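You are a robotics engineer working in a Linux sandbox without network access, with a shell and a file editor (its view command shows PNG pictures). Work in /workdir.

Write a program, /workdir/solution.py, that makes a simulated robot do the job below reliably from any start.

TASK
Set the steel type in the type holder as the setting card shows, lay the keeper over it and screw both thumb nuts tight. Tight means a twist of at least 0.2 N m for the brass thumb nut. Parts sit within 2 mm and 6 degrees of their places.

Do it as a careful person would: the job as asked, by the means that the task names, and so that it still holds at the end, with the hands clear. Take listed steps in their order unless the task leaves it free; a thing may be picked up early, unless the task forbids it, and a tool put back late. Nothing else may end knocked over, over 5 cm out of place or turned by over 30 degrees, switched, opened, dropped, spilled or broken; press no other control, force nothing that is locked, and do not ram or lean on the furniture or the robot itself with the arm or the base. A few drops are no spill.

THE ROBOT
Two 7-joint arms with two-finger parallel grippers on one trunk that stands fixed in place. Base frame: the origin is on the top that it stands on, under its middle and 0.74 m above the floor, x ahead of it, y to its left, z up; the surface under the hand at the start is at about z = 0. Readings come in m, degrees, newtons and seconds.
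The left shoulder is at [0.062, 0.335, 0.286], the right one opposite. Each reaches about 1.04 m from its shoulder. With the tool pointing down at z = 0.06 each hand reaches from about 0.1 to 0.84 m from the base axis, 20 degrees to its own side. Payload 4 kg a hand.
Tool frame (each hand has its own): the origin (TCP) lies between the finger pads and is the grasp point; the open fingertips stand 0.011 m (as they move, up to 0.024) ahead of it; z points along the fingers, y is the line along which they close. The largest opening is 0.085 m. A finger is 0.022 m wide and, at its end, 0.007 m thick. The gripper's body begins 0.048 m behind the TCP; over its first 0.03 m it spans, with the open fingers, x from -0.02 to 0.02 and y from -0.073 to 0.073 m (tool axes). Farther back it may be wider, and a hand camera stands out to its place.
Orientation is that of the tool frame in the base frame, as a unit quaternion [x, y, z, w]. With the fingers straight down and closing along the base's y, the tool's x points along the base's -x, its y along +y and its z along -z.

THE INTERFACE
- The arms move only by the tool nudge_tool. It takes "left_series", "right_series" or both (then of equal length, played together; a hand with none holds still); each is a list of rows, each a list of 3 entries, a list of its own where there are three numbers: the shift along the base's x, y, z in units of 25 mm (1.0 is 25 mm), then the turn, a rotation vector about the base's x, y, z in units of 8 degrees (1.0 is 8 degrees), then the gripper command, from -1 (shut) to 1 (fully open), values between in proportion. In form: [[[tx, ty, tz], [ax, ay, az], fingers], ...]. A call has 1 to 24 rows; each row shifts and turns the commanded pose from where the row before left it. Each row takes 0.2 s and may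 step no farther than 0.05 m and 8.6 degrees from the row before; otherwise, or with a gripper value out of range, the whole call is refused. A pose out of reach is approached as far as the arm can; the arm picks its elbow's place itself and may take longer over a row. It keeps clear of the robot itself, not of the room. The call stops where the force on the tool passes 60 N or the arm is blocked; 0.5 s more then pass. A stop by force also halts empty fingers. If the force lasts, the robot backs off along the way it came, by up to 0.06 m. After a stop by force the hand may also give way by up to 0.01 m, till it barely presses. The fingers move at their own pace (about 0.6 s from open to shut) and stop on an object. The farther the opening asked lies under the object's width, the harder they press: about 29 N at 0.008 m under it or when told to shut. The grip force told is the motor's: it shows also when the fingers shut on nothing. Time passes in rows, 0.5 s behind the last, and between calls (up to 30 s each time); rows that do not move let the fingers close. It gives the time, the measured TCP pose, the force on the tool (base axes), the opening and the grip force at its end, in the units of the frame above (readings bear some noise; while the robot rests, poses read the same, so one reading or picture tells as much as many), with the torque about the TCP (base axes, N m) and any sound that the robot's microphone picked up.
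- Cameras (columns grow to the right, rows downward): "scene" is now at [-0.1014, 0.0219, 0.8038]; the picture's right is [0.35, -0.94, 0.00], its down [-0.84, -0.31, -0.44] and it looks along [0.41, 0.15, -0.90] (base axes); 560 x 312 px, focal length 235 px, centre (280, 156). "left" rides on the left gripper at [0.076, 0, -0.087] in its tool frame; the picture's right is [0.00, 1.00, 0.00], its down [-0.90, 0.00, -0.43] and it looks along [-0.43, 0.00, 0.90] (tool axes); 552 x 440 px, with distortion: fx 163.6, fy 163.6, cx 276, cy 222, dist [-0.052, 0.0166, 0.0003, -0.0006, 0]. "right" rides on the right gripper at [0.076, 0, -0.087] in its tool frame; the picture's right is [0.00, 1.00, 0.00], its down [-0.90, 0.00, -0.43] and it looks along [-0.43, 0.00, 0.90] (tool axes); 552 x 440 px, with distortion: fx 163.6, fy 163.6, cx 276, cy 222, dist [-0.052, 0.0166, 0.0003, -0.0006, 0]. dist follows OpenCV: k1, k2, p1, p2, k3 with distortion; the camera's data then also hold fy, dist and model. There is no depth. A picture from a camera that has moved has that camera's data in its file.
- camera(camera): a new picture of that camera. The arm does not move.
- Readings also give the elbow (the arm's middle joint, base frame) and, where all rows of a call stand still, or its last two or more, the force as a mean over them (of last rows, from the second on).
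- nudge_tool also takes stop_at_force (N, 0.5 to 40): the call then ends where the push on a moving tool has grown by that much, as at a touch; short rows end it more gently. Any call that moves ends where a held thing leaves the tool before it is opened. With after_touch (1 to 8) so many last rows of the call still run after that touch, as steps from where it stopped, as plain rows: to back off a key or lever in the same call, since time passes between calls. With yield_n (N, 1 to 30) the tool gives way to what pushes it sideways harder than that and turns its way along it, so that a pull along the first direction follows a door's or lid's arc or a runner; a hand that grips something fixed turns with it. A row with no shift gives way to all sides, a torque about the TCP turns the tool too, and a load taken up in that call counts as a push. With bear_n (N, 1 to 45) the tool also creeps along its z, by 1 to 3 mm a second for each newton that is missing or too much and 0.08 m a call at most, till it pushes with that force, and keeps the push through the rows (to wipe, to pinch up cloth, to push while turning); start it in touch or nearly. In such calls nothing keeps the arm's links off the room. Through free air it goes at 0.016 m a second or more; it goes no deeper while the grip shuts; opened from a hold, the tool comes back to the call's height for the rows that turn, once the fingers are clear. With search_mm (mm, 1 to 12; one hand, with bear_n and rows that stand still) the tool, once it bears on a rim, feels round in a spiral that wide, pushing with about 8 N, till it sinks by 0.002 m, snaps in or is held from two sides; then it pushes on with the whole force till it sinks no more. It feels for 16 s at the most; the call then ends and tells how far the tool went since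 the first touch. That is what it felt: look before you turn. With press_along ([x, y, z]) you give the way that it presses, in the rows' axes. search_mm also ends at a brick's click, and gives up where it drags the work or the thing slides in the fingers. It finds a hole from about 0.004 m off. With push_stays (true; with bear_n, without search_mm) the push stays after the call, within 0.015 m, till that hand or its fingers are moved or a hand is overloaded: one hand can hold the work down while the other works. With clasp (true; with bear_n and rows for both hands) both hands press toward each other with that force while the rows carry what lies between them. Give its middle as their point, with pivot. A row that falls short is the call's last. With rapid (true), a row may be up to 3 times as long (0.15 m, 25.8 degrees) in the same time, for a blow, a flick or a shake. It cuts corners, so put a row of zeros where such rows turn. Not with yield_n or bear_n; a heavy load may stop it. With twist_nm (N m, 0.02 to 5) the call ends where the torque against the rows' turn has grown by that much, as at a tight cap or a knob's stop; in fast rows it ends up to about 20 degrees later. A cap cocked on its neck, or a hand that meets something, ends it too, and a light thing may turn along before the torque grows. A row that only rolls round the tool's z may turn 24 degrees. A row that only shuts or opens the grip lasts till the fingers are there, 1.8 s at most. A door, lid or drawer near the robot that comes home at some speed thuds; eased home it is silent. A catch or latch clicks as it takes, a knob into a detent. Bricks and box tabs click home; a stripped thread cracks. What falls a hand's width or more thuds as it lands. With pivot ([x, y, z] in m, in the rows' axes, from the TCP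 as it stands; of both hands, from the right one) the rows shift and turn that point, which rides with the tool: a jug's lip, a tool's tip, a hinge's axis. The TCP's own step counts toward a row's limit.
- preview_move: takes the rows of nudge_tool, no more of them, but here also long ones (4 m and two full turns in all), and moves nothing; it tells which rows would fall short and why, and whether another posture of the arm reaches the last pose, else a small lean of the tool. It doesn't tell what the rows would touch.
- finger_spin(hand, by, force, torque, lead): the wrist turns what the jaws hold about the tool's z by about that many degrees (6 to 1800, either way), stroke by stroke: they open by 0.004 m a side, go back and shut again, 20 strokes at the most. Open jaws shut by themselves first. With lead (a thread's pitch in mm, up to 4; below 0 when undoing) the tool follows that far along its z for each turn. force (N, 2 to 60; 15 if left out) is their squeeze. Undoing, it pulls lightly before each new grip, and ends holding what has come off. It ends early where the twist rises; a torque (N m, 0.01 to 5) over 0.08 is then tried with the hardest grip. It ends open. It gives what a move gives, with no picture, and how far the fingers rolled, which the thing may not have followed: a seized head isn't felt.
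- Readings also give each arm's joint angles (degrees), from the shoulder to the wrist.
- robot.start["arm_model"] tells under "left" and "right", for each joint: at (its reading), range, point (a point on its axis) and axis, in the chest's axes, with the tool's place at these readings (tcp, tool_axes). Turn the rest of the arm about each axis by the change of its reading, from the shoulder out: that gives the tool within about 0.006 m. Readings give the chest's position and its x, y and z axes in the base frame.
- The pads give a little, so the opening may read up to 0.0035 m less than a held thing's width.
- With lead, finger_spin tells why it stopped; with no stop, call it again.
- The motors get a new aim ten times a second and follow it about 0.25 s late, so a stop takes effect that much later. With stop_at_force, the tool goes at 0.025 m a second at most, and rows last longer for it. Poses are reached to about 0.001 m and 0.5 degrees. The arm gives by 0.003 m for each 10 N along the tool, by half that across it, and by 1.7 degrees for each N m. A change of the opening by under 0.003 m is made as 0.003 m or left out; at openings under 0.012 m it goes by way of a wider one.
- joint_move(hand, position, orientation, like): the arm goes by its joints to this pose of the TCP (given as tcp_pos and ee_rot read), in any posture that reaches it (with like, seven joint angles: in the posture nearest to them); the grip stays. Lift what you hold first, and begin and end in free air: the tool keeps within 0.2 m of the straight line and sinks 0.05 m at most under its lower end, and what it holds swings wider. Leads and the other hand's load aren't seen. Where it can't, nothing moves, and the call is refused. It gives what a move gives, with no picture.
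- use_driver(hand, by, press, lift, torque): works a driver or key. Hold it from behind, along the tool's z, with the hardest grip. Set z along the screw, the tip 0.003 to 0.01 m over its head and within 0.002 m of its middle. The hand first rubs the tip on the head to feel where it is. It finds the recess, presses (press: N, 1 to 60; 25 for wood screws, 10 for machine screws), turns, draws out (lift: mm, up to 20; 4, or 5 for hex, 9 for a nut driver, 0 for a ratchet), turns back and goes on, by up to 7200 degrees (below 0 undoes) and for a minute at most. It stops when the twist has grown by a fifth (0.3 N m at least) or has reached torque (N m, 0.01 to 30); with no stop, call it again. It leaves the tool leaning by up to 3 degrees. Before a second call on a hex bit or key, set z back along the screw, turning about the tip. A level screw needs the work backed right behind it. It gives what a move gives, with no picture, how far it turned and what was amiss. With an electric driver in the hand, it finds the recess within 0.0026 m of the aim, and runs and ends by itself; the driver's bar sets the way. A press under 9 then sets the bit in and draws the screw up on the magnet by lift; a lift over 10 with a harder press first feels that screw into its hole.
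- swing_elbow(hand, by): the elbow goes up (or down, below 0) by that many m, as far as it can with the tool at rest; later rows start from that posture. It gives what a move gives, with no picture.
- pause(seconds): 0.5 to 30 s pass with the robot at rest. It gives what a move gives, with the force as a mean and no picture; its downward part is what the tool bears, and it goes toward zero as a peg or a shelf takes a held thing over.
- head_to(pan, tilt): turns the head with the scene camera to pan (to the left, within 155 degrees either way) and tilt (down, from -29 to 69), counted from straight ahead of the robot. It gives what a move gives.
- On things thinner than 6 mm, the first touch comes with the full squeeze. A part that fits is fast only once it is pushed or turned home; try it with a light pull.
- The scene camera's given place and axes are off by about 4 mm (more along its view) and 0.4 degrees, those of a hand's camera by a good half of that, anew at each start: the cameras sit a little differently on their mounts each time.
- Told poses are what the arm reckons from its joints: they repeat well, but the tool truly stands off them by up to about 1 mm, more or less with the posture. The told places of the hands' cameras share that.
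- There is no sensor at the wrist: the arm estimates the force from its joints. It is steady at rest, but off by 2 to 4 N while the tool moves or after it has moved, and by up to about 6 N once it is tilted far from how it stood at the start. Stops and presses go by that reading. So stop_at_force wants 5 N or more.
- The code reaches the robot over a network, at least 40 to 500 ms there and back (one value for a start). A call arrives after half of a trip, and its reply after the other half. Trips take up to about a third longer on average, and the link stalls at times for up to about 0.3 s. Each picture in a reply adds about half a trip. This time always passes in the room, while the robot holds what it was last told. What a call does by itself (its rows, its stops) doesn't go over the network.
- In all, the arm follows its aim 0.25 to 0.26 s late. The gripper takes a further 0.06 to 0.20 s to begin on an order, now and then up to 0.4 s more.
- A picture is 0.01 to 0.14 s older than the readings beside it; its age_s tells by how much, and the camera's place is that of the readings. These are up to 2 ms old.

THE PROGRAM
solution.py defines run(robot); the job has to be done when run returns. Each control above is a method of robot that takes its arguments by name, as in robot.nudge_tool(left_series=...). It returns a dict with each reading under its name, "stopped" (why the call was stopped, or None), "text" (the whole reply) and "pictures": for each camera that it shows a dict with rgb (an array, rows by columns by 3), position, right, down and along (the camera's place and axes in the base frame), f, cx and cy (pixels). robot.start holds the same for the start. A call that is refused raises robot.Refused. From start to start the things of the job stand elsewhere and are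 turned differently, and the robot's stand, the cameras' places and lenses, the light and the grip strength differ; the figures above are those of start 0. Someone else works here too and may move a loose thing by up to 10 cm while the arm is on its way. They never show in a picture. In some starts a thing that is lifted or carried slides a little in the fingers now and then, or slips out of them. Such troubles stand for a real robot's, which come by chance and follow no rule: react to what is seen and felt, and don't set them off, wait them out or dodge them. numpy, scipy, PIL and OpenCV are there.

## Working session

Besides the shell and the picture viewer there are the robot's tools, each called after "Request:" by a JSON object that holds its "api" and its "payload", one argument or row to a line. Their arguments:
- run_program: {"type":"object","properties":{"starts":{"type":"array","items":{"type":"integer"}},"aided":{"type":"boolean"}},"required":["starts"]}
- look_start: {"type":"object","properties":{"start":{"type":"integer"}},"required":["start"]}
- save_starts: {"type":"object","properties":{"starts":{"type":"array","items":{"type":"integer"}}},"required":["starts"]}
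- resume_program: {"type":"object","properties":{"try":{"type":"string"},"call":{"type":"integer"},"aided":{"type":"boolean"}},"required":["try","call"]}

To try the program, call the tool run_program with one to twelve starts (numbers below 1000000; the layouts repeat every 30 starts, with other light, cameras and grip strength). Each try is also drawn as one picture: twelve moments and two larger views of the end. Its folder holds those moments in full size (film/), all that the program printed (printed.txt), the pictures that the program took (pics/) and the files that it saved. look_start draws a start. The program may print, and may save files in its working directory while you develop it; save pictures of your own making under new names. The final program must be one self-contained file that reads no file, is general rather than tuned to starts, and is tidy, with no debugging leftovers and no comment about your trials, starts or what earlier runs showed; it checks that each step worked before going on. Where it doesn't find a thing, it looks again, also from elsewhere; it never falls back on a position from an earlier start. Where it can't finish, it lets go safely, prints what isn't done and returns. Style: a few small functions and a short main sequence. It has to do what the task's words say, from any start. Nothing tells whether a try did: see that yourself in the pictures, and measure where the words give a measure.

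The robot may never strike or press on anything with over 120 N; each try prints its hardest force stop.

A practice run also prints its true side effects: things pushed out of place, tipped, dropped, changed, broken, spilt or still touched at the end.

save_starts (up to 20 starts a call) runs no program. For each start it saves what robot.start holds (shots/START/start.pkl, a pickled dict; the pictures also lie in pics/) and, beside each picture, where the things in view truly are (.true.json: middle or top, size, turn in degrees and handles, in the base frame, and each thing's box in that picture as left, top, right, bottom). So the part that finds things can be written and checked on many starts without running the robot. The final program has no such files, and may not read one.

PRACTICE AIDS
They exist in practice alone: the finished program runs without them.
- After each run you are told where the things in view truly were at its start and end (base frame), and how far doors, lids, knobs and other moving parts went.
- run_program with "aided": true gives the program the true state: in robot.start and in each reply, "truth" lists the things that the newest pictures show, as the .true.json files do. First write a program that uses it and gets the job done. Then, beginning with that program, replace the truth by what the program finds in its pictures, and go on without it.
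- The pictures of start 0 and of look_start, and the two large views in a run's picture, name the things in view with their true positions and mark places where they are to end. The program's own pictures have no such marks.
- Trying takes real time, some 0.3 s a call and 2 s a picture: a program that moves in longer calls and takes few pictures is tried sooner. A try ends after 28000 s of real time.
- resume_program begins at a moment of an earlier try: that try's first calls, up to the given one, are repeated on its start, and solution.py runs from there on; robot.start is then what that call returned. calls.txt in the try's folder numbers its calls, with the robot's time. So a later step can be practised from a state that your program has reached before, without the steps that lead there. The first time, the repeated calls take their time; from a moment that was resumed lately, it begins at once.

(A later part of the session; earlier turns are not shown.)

```bash
cd /workdir && cat src/camera.py src/things.py
```

```text
# ---------------------------------------------------------------- cameras

MOUNT_SPREAD = [0.002] * 3 + [0.2] * 3 + [0.005]


class Lens:
    """What has been learnt about one hand camera."""

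    def __init__(self):
        self.mount = np.zeros(7)      # error of its told place, axes and focal length
        self.calibrated = False
        self.mat = None               # the colour in which it shows the mat


class View:
    """One picture of a hand camera, with the channels in which things stand out."""

    def __init__(self, picture, lens, tool, opening):
        self.data, self.lens, self.tool, self.opening = picture, lens, tool, opening
        self.told = frame(picture["position"], np.array([picture[k] for k in ("right", "down", "along")]).T)
        rgb = picture["rgb"].astype(np.float32)
        if lens.mat is None:
            pixels = rgb[:220].reshape(-1, 3) + 4
            greenness = pixels[:, 1] / pixels[:, 0]
            green = pixels[greenness > np.percentile(greenness, 60)]
            lens.mat = np.median(green / green[:, 1:2], axis=0)
        red, green, blue = np.moveaxis(rgb / lens.mat, -1, 0)
        self.light, self.dark, self.warm, self.yellow = rgb.mean(-1), -rgb.mean(-1), red - green, green - blue
        red, green, blue = (np.log(cv2.GaussianBlur(colour, (0, 0), 0.7) + 6) for colour in (red, green, blue))
        self.mat = 1 - ramp(np.hypot(red - green, blue - green), 0.1, 0.17)
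        self.golden = ramp(green - blue, 0.07, 0.17) * ramp(red - green, 0.1, 0.2)
        self.unlike_steel, self.blue = green + 0.4 * self.mat, 2 * (blue - green)
        self.brass = self.golden * ramp(green - blue - 0.8 * (red - green), 0.0, 0.12)
        self.pale = (1 - self.mat) * (1 - self.golden) * ramp(self.light / np.median(self.light[:220]), 0.6, 0.9)
        shade = self.light / np.median(self.light[:220][self.mat[:220] >= np.median(self.mat[:220])])
        steel = np.maximum(0.7 * ramp(shade, 0.6, 0.4), (1 - self.golden) * (1 - self.mat) * ramp(shade, 1.1, 0.85))
        self.steel = cv2.morphologyEx(steel, cv2.MORPH_CLOSE, np.ones((5, 5)))

    @property
    def origin(self):
        return moved(self.told, self.lens.mount)[:3, 3]

    def project(self, points, mount=None):
        mount = self.lens.mount if mount is None else mount
        x, y, z = np.moveaxis(place_points(inv(moved(self.told, mount)), points), -1, 0)
        return to_pixels(self.data, x, y, z / (1 + mount[6]))

    def shows(self, pixels):
        return in_picture(self.data, pixels, self.opening)

    def sample(self, channel, pixels):
        return cv2.remap(getattr(self, channel), pixels.astype(np.float32), None, cv2.INTER_CUBIC,
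                         borderMode=cv2.BORDER_REPLICATE)

    def rectify(self, channel, plane, width, depth, cell):
        """The picture as it lies on the xy plane of a frame, and where that plane is seen."""
        pixels = self.project(place_points(plane, lattice(width, depth, cell)))
        return self.sample(channel, pixels), self.shows(pixels)


def to_pixels(camera, x, y, z):
    z = np.maximum(z, 0.3 * np.hypot(x, y) + 1e-6)
    x, y = x / z, y / z
    k1, k2, p1, p2, k3 = camera["dist"]
    r = x * x + y * y
    scale = 1 + r * (k1 + r * (k2 + r * k3))
    return np.stack([camera["cx"] + camera["f"] * (x * scale + 2 * p1 * x * y + p2 * (r + 2 * x * x)),
                     camera["cy"] + camera["fy"] * (y * scale + p1 * (r + 2 * y * y) + 2 * p2 * x * y)], -1)


def in_picture(camera, pixels, opening):
    """Whether pixels lie in the picture and are not hidden by the gripper."""
    height, width = camera["rgb"].shape[:2]
    column, row = pixels[..., 0], pixels[..., 1]
    across, ahead = abs(column - camera["cx"]) / camera["f"], (row - camera["cy"]) / camera["f"]
    gap = opening / 0.246
    free = (ahead < 0.075 + 0.55 * np.maximum(across - gap - 0.09, 0)) | ((across < gap - 0.04) & (ahead < 0.55))
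    return free & (column > 4) & (column < width - 5) & (row > 4) & (row < height - 5)


def match(view, pattern, plane, cell, reach, weights=None):
    """Slide a pattern over the xy plane of a frame; returns the best likeness and the frame there."""
    extra = round(reach / cell)
    rows, columns = np.array(pattern.shape) + 2 * extra
    picture = view.rectify("light", plane, columns * cell, rows * cell, cell)[0]
    scores = cv2.matchTemplate(picture, pattern.astype(np.float32), cv2.TM_CCOEFF_NORMED, mask=weights)
    scores[~(abs(scores) < 1.01)] = 0
    row, column = np.unravel_index(scores.argmax(), scores.shape)
    return float(scores.max()), moved(plane, [(column - extra) * cell, (extra - row) * cell, 0])


# An outline is an array of rows: a point on an edge, and the direction out of the thing there.

def rectangle(width, depth, z, corner=0.003):
    rows = []
    for size, half, way in ((width, depth / 2, [0, 1, 0]), (depth, width / 2, [1, 0, 0])):
        steps = np.linspace(-size / 2 + corner, size / 2 - corner, int(90 * np.sqrt(size)))
        for out in (np.array(way), -np.array(way)):
            rows += [np.r_[out * half + np.cross(UP, out) * s + z * UP, out] for s in steps]
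    return np.array(rows)


def circle(radius, z, count=28):
    out = np.array([spin(angle)[:, 0] for angle in np.arange(count) * 360 / count])
    return np.c_[out * radius + z * UP, out]


def find_edges(view, channel, outline, where, reach):
    """Which of the outline's points show, with their edges' pixels, normals and strengths."""
    points, out = place_points(where, outline[:, :3]), outline[:, 3:] @ where[:3, :3].T
    pixels = view.project(points)
    side_shows = np.sum(unit(view.origin - points) * out, axis=1) * outline[:, 2] > 0.0008
    keep = view.shows(pixels) & ~side_shows
    if not keep.any():
        return keep, np.zeros((0, 2)), np.zeros((0, 2)), np.zeros(0)
    points, out, pixels = points[keep], out[keep], pixels[keep]
    run = unit(view.project(points + 0.001 * np.cross(where[:3, 2], out)) - pixels)
    normal = run[:, ::-1] * [1, -1]
    normal *= np.sign(np.sum(normal * (view.project(points + 0.001 * out) - pixels), axis=1))[:, None]
    steps = np.arange(-reach - 3, reach + 3.1, 0.25)
    line = pixels[:, None] + steps[:, None] * normal[:, None]
    profile = sum(view.sample(channel, line + side * run[:, None]) for side in (-1, 0, 1)) / 3
    fall = -gaussian_filter1d(profile, 3.5, axis=1, order=1)[:, 11:-11]
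    best = fall[:, 1:-1].argmax(1) + 1
    before, peak, after = (fall[np.arange(len(fall)), best + k] for k in (-1, 0, 1))
    crest = (peak > before) & (peak >= after) & (peak > 0.35)
    offset = steps[best + 11] + 0.125 * (after - before) / np.maximum(2 * peak - before - after, 1e-6)
    strength = np.where(crest, np.minimum(peak / (0.6 * np.percentile(peak, 70) + 1e-6), 1), 0) ** 2
    return keep, pixels + np.clip(offset, -reach, reach)[:, None] * normal, normal, strength


def align(views, channel, outline, where, spread, reach=5.0, held=False, calibrate=False):
    """Move a frame till its outline lies on the pictures' edges; returns it and the share that fits.

    spread tells how far the frame may be off in its own six freedoms. A held frame is given in
    the tool frame. With calibrate, the camera's mounting error is found as well.
    """
    spread = np.r_[spread, MOUNT_SPREAD if calibrate else []]
    free = np.flatnonzero(spread)
    change = np.r_[np.zeros(6), views[0].lens.mount if calibrate else []]
    starts = [view.tool @ where if held else where for view in views]

    def misses(trial):
        mount = trial[6:] if calibrate else None
        return np.concatenate([
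            np.sum((view.project(place_points(moved(start, trial), outline[keep, :3]), mount) - pixels) * normal, 1)
            for view, start, (keep, pixels, normal, _) in zip(views, starts, found)])

    for width in (reach, reach / 2, 2.0, 1.5):
        found = [find_edges(view, channel, outline, moved(start, change), width) for view, start in zip(views, starts)]
        strength = np.concatenate([edges[3] for edges in found])
        if np.count_nonzero(strength) < 6:
            return where, 0.0
        miss = misses(change)
        slopes = np.array([misses(change + 0.01 * spread * np.eye(len(spread))[i]) - miss for i in free]).T * 100
        step = np.zeros(len(free))
        for scale in (width, width / 2, width / 4, width / 4):
            weight = strength / (1 + ((miss + slopes @ step) / scale) ** 2) ** 2
            step = -np.linalg.solve(slopes.T * weight @ slopes + np.eye(len(free)),
                                    slopes.T @ (weight * miss) + change[free] / spread[free])
        change[free] += step * spread[free]
        if calibrate:
            views[0].lens.mount = change[6:].copy()
    return moved(where, change), float(np.mean((abs(misses(change)) < 0.8) & (strength > 0.1)))


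# ---------------------------------------------------------------- things on the bench
# A thing's frame lies under its middle; x runs along it, y to its back, z up.

class Shape:
    """What a kind of thing looks like: its size, its top edge and the channels that show it."""

    def __init__(self, name, size, outline, colour="golden", edge="yellow", yaws=range(-180, 0, 3), least=0.55, fit=0.52):
        self.name, self.size, self.outline = name, np.array(size), outline
        self.colour, self.edge, self.yaws = colour, edge, yaws
        self.least, self.fit = least, fit      # how much of its colour and of its outline must be seen
        self.inside = outline[:, :2] - 0.005 * outline[:, 3:5]
        self.outside = outline[:, :2] + 0.009 * outline[:, 3:5]


class Thing:
    def __init__(self, shape, where, glyph=None):
        self.shape, self.where, self.glyph = shape, where, glyph

    @property
    def place(self):
        return self.where[:3, 3]

    @property
    def middle(self):
        return place_points(self.where, self.shape.size * UP / 2)

    @property
    def upright(self):
        return self.where[2, 2] > 0.99

    @property
    def lowest(self):
        return place_points(self.where, np.r_[self.shape.outline[:, :3], self.shape.outline[:, :3] * FLAT])[:, 2].min()

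    def corners(self, border=0.0):
        width, depth, height = self.shape.size + [2 * border, 2 * border, 0]
        return place_points(self.where, [[x * width / 2, y * depth / 2, height] for x in (-1, 1) for y in (-1, 1)])

    def distance(self, points):
        """How far points are from the thing's bounding box, drawn down to the bench."""
        x, y, z = np.moveaxis(place_points(inv(self.where), points), -1, 0)
        return np.max(np.stack([abs(x), abs(y), z], -1) - self.shape.size * [0.5, 0.5, 1], axis=-1)

    def bears(self, other):
        """Whether another thing's middle is over this one."""
        return self.distance(np.r_[other.middle[:2], self.middle[2]]) < 0


def turned(thing, direction, onto):
    """A thing's frame, turned about its middle so that one direction falls on another."""
    return frame(thing.middle, Rotation.align_vectors([onto], [direction])[0].as_matrix()) @ frame(-thing.middle) @ thing.where


def holder_outline():
    """The holder's top edge but for the middle of its ends, which the studs' bosses may hide."""
    sides = rectangle(0.245, 0.056, 0.0228)
    ends = [[x * 0.1225, y * v, 0.0228, x, 0, 0] for x in (-1, 1) for y in (-1, 1) for v in np.linspace(.017, .025, 6)]
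    return np.r_[sides[sides[:, 4] != 0], ends]


def keeper_outline():
    """The keeper's top edge, in which the ends count as much as the long sides."""
    edge = rectangle(0.24, 0.034, 0.005, corner=0.006)
    return np.repeat(edge, np.where(edge[:, 3], 3, 1), axis=0)


HOLDER = Shape("holder", (0.245, 0.056, 0.0228), holder_outline(), "pale", "warm", fit=0.8)
BLOCK = Shape("type block", (0.135, 0.1, 0.015), rectangle(0.135, 0.1, 0.015), edge="warm", least=0.36, fit=0.7)
KEEPER = Shape("keeper", (0.24, 0.034, 0.005), keeper_outline())
NUT = Shape("nut", (0.027, 0.027, 0.016), circle(0.0135, 0.016), yaws=[0])
TYPE = Shape("type", (0.012, 0.017, 0.038), rectangle(0.012, 0.017, 0.038))
BOARD = Shape("board", (0.42, 0.3, 0.0), rectangle(0.42, 0.3, 0.0), "pale", yaws=range(-130, -49, 2), least=0.88)
BOARD.inside = np.array([[u, 0.01] for u in np.linspace(-0.2, 0.2, 40)])       # a board is found by its foot
BOARD.outside = np.r_[BOARD.inside - [0, 0.02], [[-0.222, 0.002], [0.222, 0.002]] * 4]
BOARD_FACE = moved(np.eye(4), [0, 0, 0, 60, 0, 0])
POST, REST_PLATE, REST_BAR, HOLE = (Shape(name, size, rectangle(*size)) for name, size in (
    ("stud", (0.02, 0.02, 0.053)), ("keeper rest", (0.2, 0.044, 0.006)), ("keeper rest", (0.012, 0.044, 0.0178)),
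    ("slot", (0.013, 0.018, 0.0))))

SLOTS = [[u, 0.03, 0.006] for u in (-.032, 0, .032)] + [[u, -0.03, 0.006] for u in (-.048, -.016, .016, .048)]
POCKETS = [[(i - 4.5) * 0.016, 0, 0.008] for i in range(10)]
STUDS = [[-0.105, 0, 0.053], [0.105, 0, 0.053]]
KEEPER_ON_REST, KEEPER_SEATED = 0.0178, 0.0365


def footprint(views, shape, centre, size, cell):
    """Maps of where the shape's colour stands and where the mat shows: 1 yes, -1 no, 0 unseen.

    The steeper a picture looks down on a place, the more it counts there.
    """
    planes = [frame(centre + z * UP) for z in (0, shape.size[2])]
    own = mat = count = 0
    for view in views:
        (low, seen), (high, seen_too) = (view.rectify(shape.colour, plane, *size, cell) for plane in planes)
        seen = (seen & seen_too) * unit(view.origin - centre - lattice(*size, cell))[..., 2] ** 6
        own += seen * (2 * np.minimum(low, high) - 1)
        mat += seen * (2 * np.maximum(*(view.rectify("mat", plane, *size, cell)[0] for plane in planes)) - 1)
        count += seen
    return own / (count + 1e-6), mat / (count + 1e-6)


def search(views, shape, centre, size, count=1, cell=0.004):
    """The frames at which a shape stands out from the mat in an area, the clearest first."""
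    own, mat = footprint(views, shape, centre, size, cell)
    half = int(norm(shape.outside, axis=1).max() / cell) + 1

    def share(values, points, yaw):
        columns, rows = np.round(points @ spin(yaw)[:2, :2].T / cell).astype(int).T
        kernel = np.zeros((2 * half + 1, 2 * half + 1), np.float32)
        np.add.at(kernel, (half - rows, half + columns), 1 / len(points))
        return ramp(cv2.filter2D(values.astype(np.float32), -1, kernel, borderType=cv2.BORDER_CONSTANT), -0.2, 1)

    scores = np.sqrt([share(own, shape.inside, yaw) * share(mat, shape.outside, yaw) for yaw in shape.yaws])
    places, best, found = lattice(*size, cell) + centre, cv2.GaussianBlur(scores.max(0), (3, 3), 0.6), []
    for _ in range(count):
        at = np.unravel_index(best.argmax(), best.shape)
        yaw = shape.yaws[gaussian_filter1d(scores[:, at[0], at[1]], 0.6).argmax()]
        if best[at] > shape.least:
            found.append(flat_frame(*places[at], yaw))
        best[norm(places - places[at], axis=-1) < 1.3 * half * cell] = -1
    return found
```

```bash
cd /workdir && cat src/bench.py src/handling.py
```

```text
# ---------------------------------------------------------------- finding things

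MIDDLE, AREA = np.array([0.33, 0.0, 0.0]), (0.66, 1.36)      # the part of the bench within the arms' reach
FLAT_SPREAD = [0.005, 0.005, 0, 0, 0, 3]


def varied(poses, apart=40):
    """Those of the poses whose yaw differs well from that of all earlier ones."""
    chosen = []
    while len(poses):
        chosen.append(poses[0])
        poses = poses[abs(wrap(poses[:, 3] - poses[0, 3])) > apart]
    return chosen


class Bench:
    """The two arms, of which one works at a time, and what is known of the things before them."""

    def __init__(self, robot):
        self.robot = robot
        self.arms = [Arm(robot, side) for side in ("left", "right")]
        self.busy = self.card = self.holder = self.keeper = self.clutter = self.in_work = None
        self.blocks, self.rest, self.nuts, self.line, self.spare = [], [], [], [], []
        self.to_screw = None      # pairs of a nut and its stud
        self.chance = np.random.default_rng(0)

    @property
    def things(self):
        return [self.holder, self.keeper] + self.blocks + self.nuts + self.line + self.spare

    @property
    def seats(self):
        """The frames of all slots and pockets for type, each with the height of its mouth."""
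        return [(moved(base.where, seat), base.shape.size[2]) for base in self.blocks + [self.holder]
                for seat in (SLOTS if base.shape is BLOCK else POCKETS)]

    def others(self, part):
        """All that stands on the bench apart from one part."""
        posts = [Thing(POST, moved(self.holder.where, stud * FLAT)) for stud in STUDS]
        return [thing for thing in self.things if thing is not part] + self.rest + posts

    def take_up(self, part):
        """Begin work on a part: the arms have to keep clear of all else."""
        self.in_work = part
        tops = [place_points(other.where, voxels(other.shape.size, 0.005).reshape(-1, 3)) for other in self.others(part)]
        for arm in self.arms:
            arm.clutter = cKDTree(np.vstack([self.clutter] + tops)[:, :2])

    def use(self, arm):
        if self.busy and (self.busy is not arm or arm.bent_back):
            self.busy.park()
        self.busy = arm
        if self.holder is not None and not arm.lens.calibrated:
            calibrate(self, arm)

    def views(self, points, toward=UP, nearest=0.15, count=3):
        """Pictures of these points, taken one by one from different places, the best first."""
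        around = Rotation.align_vectors([toward], [UP])[0].apply(np.r_[circle(0.06, 0, 6), circle(0.12, 0, 6)][:, :3])
        for offsets in (np.zeros((1, 3)), around):
            options = [(pose[2] + 0.03 * (arm is not self.busy) + 0.02 * rank, arm, pose) for arm in self.arms
                       for rank, pose in enumerate(varied(arm.viewpoints(points, toward, nearest, offsets=offsets)))]
            for _, arm, pose in sorted(options, key=lambda option: option[0])[:4]:
                self.use(arm)
                if arm.try_travel(pose):
                    yield arm.look()
                    count -= 1
                    if not count:
                        return

    def shift(self, thing, where):
        """Note a thing's new frame; what stands in or on it has gone along."""
        change = where @ inv(thing.where)
        for other in self.things:
            if thing.shape in (HOLDER, BLOCK) and other is not thing and thing.bears(other):
                other.where = change @ other.where
        thing.where = where


def survey(bench):
    """Look over the bench from above the boards till everything is found."""
    for arm in bench.arms:
        arm.rise_to(0.31, 0.04)
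    for arm in bench.arms:
        arm.park()
    views = []
    for bearing, turn, lean in ((-30, -140, 12), (5, -140, 12), (-52, -128, 5), (-15, -100, 20)):
        for arm in bench.arms:
            bench.use(arm)
            if arm.try_travel(arm.from_polar([bearing * arm.sign, 0.42, 0.31, turn * arm.sign, lean])):
                views.append(arm.look())
        if views and take_stock(bench, views):
            return
    raise Trouble("the card, the holder, the keeper, two type blocks and two nuts were not all found")


def take_stock(bench, views):
    def best(shape, count, z=0.0, area=AREA):
        return [Thing(shape, where) for where in search(views, shape, MIDDLE + z * UP, area, count)]

    boards = best(BOARD, 2, area=(0.75, 1.8))
    holder, keeper, blocks = best(HOLDER, 1), best(KEEPER, 1, KEEPER_ON_REST), best(BLOCK, 2)
    nuts = [nut for nut in best(NUT, 6) if not any(other.bears(nut) for other in blocks + keeper)]
    likeness = [max(find_row(view, board.where)[0] for view in views) for board in boards]
    if not (holder and keeper and len(blocks) == 2 and len(nuts) >= 2 and max(likeness, default=0) > 0.15):
        return False
    (bench.holder,), (bench.keeper,), bench.blocks, bench.nuts = holder, keeper, blocks, nuts[:2]
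    bench.card = boards[int(np.argmax(likeness))].where
    mat = cv2.medianBlur(footprint(views, NUT, MIDDLE, AREA, 0.005)[1].astype(np.float32), 3)
    bench.clutter = lattice(*AREA, 0.005)[mat < 0.2] + MIDDLE
    under = moved(bench.keeper.where, -KEEPER_ON_REST * UP)
    bench.rest = [Thing(REST_PLATE, under)] + [Thing(REST_BAR, moved(under, [x, 0, 0])) for x in (-0.07, 0.07)]
    face = lattice(*BOARD.size[:2], 0.01).reshape(-1, 3) + [0, BOARD.size[1] / 2, 0]
    for arm in bench.arms:
        arm.boards = cKDTree(np.vstack([place_points(board.where @ BOARD_FACE, face) for board in boards]))
    return True


def find_again(bench, thing, views, reach=0.13):
    """Search pictures for a thing near where it was; returns whether it was found."""
    shape = thing.shape
    rivals = [other for other in bench.things if other is not thing and other.shape.colour == shape.colour
              and other.shape is not TYPE and other.upright]
    side = 2 * reach + shape.size[0] + 0.03
    for where in search(views, shape, thing.place, (side, side), 3, 0.003):
        if not any(other.bears(Thing(shape, where)) for other in rivals):
            if abs(wrap(heading(where) - heading(thing.where))) > 90:
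                where = moved(where, [0, 0, 0, 0, 0, 180])
            where, fit = align(views, shape.edge, shape.outline, where, FLAT_SPREAD)
            if fit > shape.fit:
                bench.shift(thing, where)
                return True
    return False


def locate(bench, thing):
    """Look at a thing from above, and farther round if it is not there; returns the picture."""
    for border, reach in ((0.01, 0.05), (0.1, 0.13)):
        for view in bench.views(thing.corners(border), count=2):
            if find_again(bench, thing, [view], reach):
                return view
    raise Trouble(f"the {thing.shape.name} is not to be found")


def calibrate(bench, arm):
    """Learn how a hand's camera is mounted by seeing the holder from several sides."""
    for nearest in (0.15, 0.22):
        offsets = lattice(0.25, 0.15, 0.05).reshape(-1, 3) @ bench.holder.where[:3, :3].T
        poses = varied(arm.viewpoints(bench.holder.corners(0.012), nearest=nearest, offsets=offsets))[:6]
        views = [arm.look() for pose in sorted(poses, key=lambda pose: arm.to_polar(pose)[3]) if arm.try_travel(pose)]
        if not views:
            return
        where, fit = bench.holder.where, 0.0
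        for reach in (8.0, 3.0):
            where, fit = align(views, "warm", HOLDER.outline, where, [.01, .01, 0, 0, 0, 3], reach, calibrate=True)
        if fit > 0.7:
            bench.shift(bench.holder, where)
            arm.lens.calibrated = True
            return
        arm.lens.mount = np.zeros(7)
        find_again(bench, bench.holder, views[-1:])
    raise Trouble(f"the {arm.side} camera does not show the holder clearly")


def read_card(bench):
    """The glyphs for the pockets, from left to right."""
    row = moved(bench.card @ BOARD_FACE, [0, ROW_HEIGHT, 0])
    corners = place_points(row, [[u, v, 0] for u in np.linspace(-0.21, 0.21, 7) for v in (-0.04, 0.04)])
    for view in bench.views(corners, place_points(row, unit(np.array([0, 0.4, 1]))) - row[:3, 3], 0.2, count=5):
        glyphs = read_glyphs(view, bench.card)
        if glyphs:
            return glyphs
    raise Trouble("the setting card cannot be read")


def read_block(view, block, glyphs):
    """For each slot of a block, the likeness and frame of its type, taken for each of the glyphs."""
    both_ways = [[[find_glyph(view, glyph, moved(where, slot), 0.0025) for glyph in glyphs] for slot in SLOTS]
                 for where in (block.where, moved(block.where, [0, 0, 0, 0, 0, 180]))]
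    return max(both_ways, key=lambda slots: sum(max(found[0] for found in slot) for slot in slots))


def choose_type(bench):
    """Find the piece of type for each glyph on the card; the spare pieces are noted as things, too."""
    glyphs = read_card(bench)
    for attempt in range(3):
        slots = []
        for block in bench.blocks:
            for view in bench.views(block.corners(0.012) + 0.025 * UP, nearest=0.125 + 0.01 * attempt):
                if find_again(bench, block, [view]):
                    slots += read_block(view, block, glyphs)
                    break
            else:
                locate(bench, block)
        likeness = np.array([[found[0] for found in slot] for slot in slots]).reshape(-1, len(glyphs))
        wanted, chosen = linear_sum_assignment(-likeness.T)
        if len(slots) == 2 * len(SLOTS) and likeness[chosen, wanted].min() > SAME_GLYPH:
            bench.line = [Thing(TYPE, slots[slot][i][1], glyphs[i]) for i, slot in zip(wanted, chosen)]
            bench.spare = [Thing(TYPE, max(slot, key=lambda found: found[0])[1])
                           for i, slot in enumerate(slots) if i not in chosen]
            return
    raise Trouble("the type that the card asks for is not all to be found")


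# ---------------------------------------------------------------- taking and placing

Way = namedtuple("Way", "cost pick start width opening arm place goal", defaults=[None] * 3)
LIFT = 0.06
FAINT_FIT = 0.35                  # how much must be seen of the outline of brass that mirrors the dark gripper
STEEPEST = 0.72                   # the sine of the steepest line along which a part can be pinched

# Pinches: turn of the hand on the part, depth of the fingertips under its top, its width there, play, cost.
PINCHES = {
    TYPE: [(turn, 0.008, 0.012, 0.009, 18) if turn % 180 else (turn, 0.018, 0.017, 0.015, 0) for turn in range(0, 360, 90)],
    KEEPER: [(turn, depth, 0.034, play, cost) for turn in (0, 180)
             for depth, play, cost in ((0.008, 0.016, 0), (0.008, 0.008, 20), (0.004, 0.012, 60))],
    NUT: [(turn, 0.0095, 0.027, play, cost) for turn in range(0, 360, 18) for play, cost in ((0.016, 0), (0.008, 20))]}
WAIST = {TYPE: 0.018, KEEPER: 0.0025, NUT: 0.011}      # where along its axis a fallen part is taken
SEAT_LEANS, TURNING_LEANS = {TYPE: range(-36, 37, 4), KEEPER: [0], NUT: [0]}, range(-64, 65, 8)
# Heights of a part's underside: where it meets its seat, under which it has likely and surely entered, the lowest.
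ENTRY = {TYPE: (0.0228, 0.0195, 0.018, 0.014), KEEPER: (0.053, 0.04, 0.04, 0.034), NUT: (0.053, 0.0512, 0.0495, 0.044)}
SPIN_STROKE = [-45, -90, -135, -175]


def finger_points(pose, opening):
    """Points on the outside of the fingers."""
    return place_points(tool_frame(pose), [
        [x, side * (opening / 2 + out), tip_ahead(opening) - back] for x in (-0.011, 0, 0.011) for side in (-1, 1)
        for back, out in ((0, 0), (0, 0.008), (0.012, 0.014), (0.025, 0.02), (0.04, 0.03))])


def squared_up(part, across):
    """A part's frame once pads that close along a direction have levelled that, and the hand's yaw for it."""
    return turned(part, across, across * FLAT), np.degrees(np.arctan2(-across[0], across[1]))


def grips(part, leans):
    """The proper pinches of a part with these leans of the hand."""
    floor, ways = 0.001 + (0.0 if part.shape is KEEPER else max(0.0, part.lowest)), []
    for turn, depth, width, play, cost in PINCHES[part.shape]:
        across = part.where[:3, :3] @ spin(turn)[:, 1]
        if abs(across[2]) > STEEPEST:
            continue
        start, yaw = squared_up(part, across)
        height, under, inward = ((part.shape.size[2] - depth, 0, 1e-4) if part.upright
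                                 else (WAIST[part.shape], 0.006, 1.5e-4))
        for lean in leans:
            pose, side = np.r_[place_points(start, height * UP) - under * UP, yaw, lean], np.sign(lean)
            corner = side * spin(yaw)[:, 0] * (0.011 - inward * abs(lean))      # the pads' lowest corner
            pose = shifted(pose, corner + tool_axes(pose) @ [0.011 * side, 0, -tip_ahead(width)])
            pose[2] += max(0.0, floor - finger_points(pose, width)[:, 2].min())
            ways.append(Way(cost + 100 * abs(across[2]), pose, start, width, width + play))
    return ways


def odd_grips(part, chance):
    """Pinches for a part in a tight place: along any of its axes, off its middle, shallow or with little play."""
    points = place_points(part.where, [point * [1, 1, height] for point in part.shape.outline[:, :3]
                                       for height in np.linspace(0, 1, 14)])
    lines = [(spin(pinch[0])[:, 1], pinch[2]) for pinch in PINCHES[part.shape]]
    lines += [(side * UP, part.shape.size[2]) for side in (-1, 1)]
    lines = [(across, width) for line, width in lines if abs((across := part.where[:3, :3] @ line)[2]) < STEEPEST]
    ways = []
    for _ in range(3000):
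        (across, width), tip = lines[chance.integers(len(lines))], points[chance.integers(len(points))]
        start, yaw = squared_up(part, across)
        pose = np.r_[tip + spin(yaw)[:, 0] * chance.uniform(-0.008, 0.008), yaw, chance.normal(0, 18)]
        x, y, z = place_points(inv(tool_frame(pose)), points).T
        pose = shifted(pose, tool_axes(pose) @ [0, (y.min() + y.max()) / 2, -tip_ahead(width)])
        under_pads, play = (abs(x) < 0.009) & (z < -0.003), chance.uniform(0.005, 0.014)
        if under_pads.any() and np.ptp(y[under_pads]) > np.ptp(y) - 0.0005 and finger_points(pose, width)[:, 2].min() > 0:
            off_middle = abs(np.mean(x)) / part.shape.size.max() ** 0.5
            cost = 400 * off_middle + 5000 * max(0, 0.009 + z[under_pads].min()) + 3000 * (0.014 - play)
            ways.append(Way(cost, pose, start, width, np.ptp(y) + play))
    return ways


def rail_grips(keeper):
    """Pinches of one of the keeper's two rails, with a finger in the slot between them."""
    return [way._replace(pick=shifted(way.pick, tool_axes(way.pick) @ [0, aside, -0.0023]), width=0.01, opening=0.016)
            for way in grips(keeper, [-16, 0, 16]) for aside in (-0.012, 0.012)]


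def placings(held, goals):
    """Those of some frames to which a hand can bring what it holds, each with the hand's pose there."""
    tools = np.reshape(goals, (-1, 4, 4)) @ inv(held)
    usable = (abs(tools[:, 2, 1]) < 0.1) & (tools[:, 2, 2] < -0.35)
    return [(goals[i], hand_pose(tools[i])) for i in np.flatnonzero(usable)]


def options(bench, part, goals, pinches):
    """The ways to take a part to one of some frames with the best of these pinches, the best first."""
    reach = part.shape.size.max() / 2 + 0.08
    others = [other for other in bench.others(bench.in_work) if other is not part and other.distance(part.middle) < reach]
    clear, ways = [], []
    for way in pinches:
        fingers = np.vstack([finger_points(way.pick, opening) for opening in (way.opening, way.width)])
        gap = min((other.distance(fingers).min() for other in others), default=1.0)
        if gap > 0:
            clear.append(way._replace(cost=way.cost + 5000 * max(0, 0.006 - gap)))
    for way in sorted(clear, key=lambda way: way.cost + bench.chance.random())[:120]:
        ways += [way._replace(cost=way.cost + max(abs(way.pick[4]), abs(place[4])), place=place, goal=goal)
                 for goal, place in placings(inv(tool_frame(way.pick)) @ way.start, goals)]
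    if not ways:
        return []
    stations = np.array([[way.pick, way.place] for way in ways])
    strokes = SPIN_STROKE if part.shape is NUT and goals[0][2, 3] > KEEPER_SEATED else []
    poses = np.hstack([stations, raised(stations, LIFT)] + [stations[:, 1:] + [0, 0, 0, turn, 0] for turn in strokes])
    found = []
    for arm in bench.arms:
        rolls = abs(arm.posture(poses.reshape(-1, 5))[2]).reshape(len(ways), -1).max(1)
        found += [way._replace(arm=arm, cost=way.cost + 1500 * max(0, 0.012 - margin) + 0.15 * max(0, roll - 90))
                  for way, margin, roll in zip(ways, arm.margin(poses, 0.0), rolls) if margin > 0]
    return sorted(found, key=lambda way: way.cost)


def approach(bench, ways):
    """Bring a hand over a part by the first way that the arm can follow to its end; None if there is none."""
    for way in ways[:25]:
        arm = way.arm
        bench.use(arm)
        arm.rise_to(TRAVEL_HEIGHT)
        there, on = arm.route(arm.pose, over(way.pick)), arm.route(over(way.pick), over(way.place))
        if there is not None and on is not None and arm.in_reach(
                np.vstack([there[::3], there[-1], way.pick, there[-1], on[::3], on[-1], way.place])):
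            arm.opening = way.opening
            arm.go(there)
            return way
    return None


def over(pose):
    return raised(pose, max(LIFT, TRAVEL_HEIGHT - pose[2]))


def confirm(view, part):
    """A part's frame as a close picture shows it; None if it is not there."""
    if part.shape is TYPE:
        likeness, where = find_glyph(view, part.glyph, part.where, 0.005)
        return where if likeness > SAME_GLYPH else None
    where, fit = align([view], part.shape.edge, part.shape.outline, part.where, FLAT_SPREAD)
    return where if fit > FAINT_FIT else None


def grasp(part, way):
    """Close the fingers on the part under the hand."""
    arm = way.arm
    arm.go(raised(way.pick, 0.035), 0.0125)
    where = confirm(arm.look(), Thing(part.shape, way.start, part.glyph)) if part.upright else way.start
    if where is None:
        raise Trouble(f"the {part.shape.name} is no longer where it was")
    pick, part.where = hand_pose(where @ inv(way.start) @ tool_frame(way.pick)), where
    arm.go(raised(pick, 0.03), 0.008)
    arm.steer(np.zeros(3), pick[:3], [0.02, 0.008, 0.0])
    held = inv(arm.tool) @ part.where
    if abs(arm.set_opening(0.0) - way.width) > 0.004:
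        raise Trouble(f"the fingers did not close on the {part.shape.name}")
    arm.part, arm.held = part, held


def see_held(views, part, held):
    """How a part sits in the fingers, as a frame in the tool frame; None if that cannot be seen."""
    if part.shape is TYPE:
        return see_held_type(views, part.glyph, held)
    spread = [0.001, 0.001, 0.002, 1, 3, 1] if part.shape is KEEPER else [0.001, 0.001, 0.001, 0, 0, 0]
    seen, fit = align(views, part.shape.edge, part.shape.outline, held, spread, 8.0, held=True)
    if part.shape is NUT:         # the pads centre it, even where it is too dark to be seen
        return seen if fit > FAINT_FIT else held
    return seen if fit > KEEPER.fit else None


def take_aim(bench, arm, base, seat):
    """Measure the held part and what it is to go on in the same two pictures."""
    middles = arm.viewpoints(base.corners(0.006), UP, 0.13, hand_pose(base.where @ seat @ inv(arm.held)),
                             np.linspace(-0.108, 0.108, 7)[:, None] * base.where[:3, 0], share=0.5)
    pairs = [[shifted(middle, side * tool_axes(middle)[:, 1]) for side in (-0.04, 0.04)] for middle in middles[:200]]
    for pair in [pair for pair in pairs if arm.margin(pair) > 0][:12:3]:
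        views = [arm.look() for side in pair if arm.try_travel(side)]
        if arm.width < 0.006:
            raise Trouble("a part slipped out of the fingers")
        if len(views) < 2:
            continue
        where, fit = align(views, base.shape.edge, base.shape.outline, base.where, [.003, .003, .001, 0, 0, 1], 3.0)
        held = see_held(views, arm.part, arm.held)
        if fit <= base.shape.fit:
            find_again(bench, bench.holder, views)
        elif held is not None:
            bench.shift(base, where)
            arm.held = held
            return
    raise Trouble(f"the {arm.part.shape.name} in the hand and the {base.shape.name} cannot be made out")


def hover(arm, goal):
    """Bring the held part to just above a frame."""
    arm.travel(raised(hand_pose(goal @ inv(arm.held)), 0.045))
    arm.steer(arm.held[:3, 3], goal[:3, 3], [0.027, 0.012, 0.003])


def insert(bench, arm, base, goal):
    """Lower the held part onto its seat on the base till it has entered."""
    seat = inv(base.where) @ goal
    arm.go(over(arm.pose), 0.02)
    arm.travel(over(hand_pose(goal @ inv(arm.held))))
    mouth, likely, surely, lowest = ENTRY[arm.part.shape]
    for _ in range(3):
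        take_aim(bench, arm, base, seat)
        goal = base.where @ seat
        hover(arm, moved(goal, (mouth - goal[2, 3]) * UP))
        arm.feel_down(lowest)
        if arm.load_height > surely:
            arm.feel_round()
        if arm.load_height < likely:
            arm.part.where = goal
            return
        arm.go(raised(arm.pose, 0.045), 0.01)
    raise Trouble(f"the {arm.part.shape.name} does not go onto its seat")


def let_go(arm):
    arm.set_opening(arm.width + 0.011)
    arm.part = None
    arm.go(raised(arm.pose, 0.045), 0.015)


def free_spots(bench, part):
    """Frames in which a part can stand on the bare mat, the nearest to the holder first."""
    places = sorted(lattice(0.48, 1.2, 0.04).reshape(-1, 3) + MIDDLE, key=lambda place: norm(place - bench.holder.place))
    spots = [flat_frame(*place, yaw) for place in places for yaw in range(0, 360, 45)]
    rims = np.array([place_points(spot, part.shape.outline[::3, :3])[:, :2] for spot in spots])
    return [spot for spot, room in zip(spots, bench.arms[0].clutter.query(rims)[0].min(1)) if room > 0.04][:600:5]


def on_its_side(shape, spot):
    """The frames in which a shape lies on a spot, tipped over to the front."""
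    tipped = moved(moved(spot, shape.size[2] / 2 * np.array([0, 1, 0])), [0, 0, 0, 90, 0, 0])
    sides = [moved(tipped, [0, 0, 0, 0, 0, turn]) for turn in sorted({pinch[0] for pinch in PINCHES[shape]})]
    return [frame(-Thing(shape, side).lowest * UP) @ side for side in sides]


def put_down(arm, spots):
    """Set the held part down in the first of these frames that the arm can reach."""
    arm.go(over(arm.pose) if arm.pose[2] < TRAVEL_HEIGHT else arm.pose, 0.02)
    for spot, place in placings(arm.held, spots):
        if arm.margin([place, over(place)], 0.0) > 0 and arm.try_travel(over(place)):
            lowest = min(0.0, finger_points(place, arm.width)[:, 2].min())
            hover(arm, frame((0.005 - lowest) * UP) @ spot)
            arm.feel_down(-0.006, 5.0)
            arm.part.where = spot
            return let_go(arm)
    raise Trouble(f"there is no free spot for the {arm.part.shape.name}")


def stopovers(bench, part, goals):
    """Frames on the mat that bring a part nearer to its goals, with the pinches to take it there; the best first."""
    def leads_on(where, onward, leans):
        there = Thing(part.shape, where)
        return bool(options(bench, there, onward, grips(there, leans)))

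    shape, spots, proper = part.shape, free_spots(bench, part), grips(part, TURNING_LEANS)
    handy = [spot for spot in spots if leads_on(spot, goals[::3], [0])]
    yield handy, proper
    if part.where[2, 2] > STEEPEST or shape is KEEPER:
        yield handy, odd_grips(part, bench.chance)
        yield spots, proper + odd_grips(part, bench.chance) + (rail_grips(part) if shape is KEEPER else [])
        return
    yield spots, proper
    lying = []
    for sides in (on_its_side(shape, spot) for spot in spots):
        if all(leads_on(side, spots[::4], [-40, -32, 48]) for side in sides[:2]):
            lying += sides
    yield lying, proper
    upside_down = [moved(spot, [0, 0, shape.size[2], 180, 0, 0]) for spot in spots]
    yield lying if part.where[2, 2] > -STEEPEST else upside_down, odd_grips(part, bench.chance)


def fetch(bench, part, goals, base):
    """Take a part and lower it onto one of some frames on the base; returns the arm that still holds it.

    A part that cannot go there from where it lies is first moved to a free spot and stood up.
    """
    for _ in range(5):
        bench.take_up(part)
        upright = part.upright
        way = upright and approach(bench, options(bench, part, goals, grips(part, SEAT_LEANS[part.shape])))
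        if way:
            grasp(part, way)
            insert(bench, way.arm, base, way.goal)
            return way.arm
        for spots, pinches in stopovers(bench, part, goals):
            way = approach(bench, options(bench, part, spots, pinches))
            if way:
                break
        else:
            break
        grasp(part, way)
        put_down(way.arm, [way.goal] + spots)
        if not (upright and part.upright):
            look_for(bench, part)
    raise Trouble(f"no hand can take the {part.shape.name} to its place")


def clear_hand(bench):
    """After a mishap, put down what is still held and lift the hand clear."""
    arm = bench.busy
    if arm is None:
        return
    arm.reply = bench.robot.pause(seconds=1.0)
    if arm.part and arm.width > 0.006:
        spots = free_spots(bench, arm.part)
        put_down(arm, spots + [side for spot in spots for side in on_its_side(arm.part.shape, spot)])
    elif arm.part:
        arm.part.where, arm.part = arm.tool @ arm.held, None
    if not arm.opening:
        arm.set_opening(arm.width + 0.011)
    arm.rise_to(TRAVEL_HEIGHT)
```

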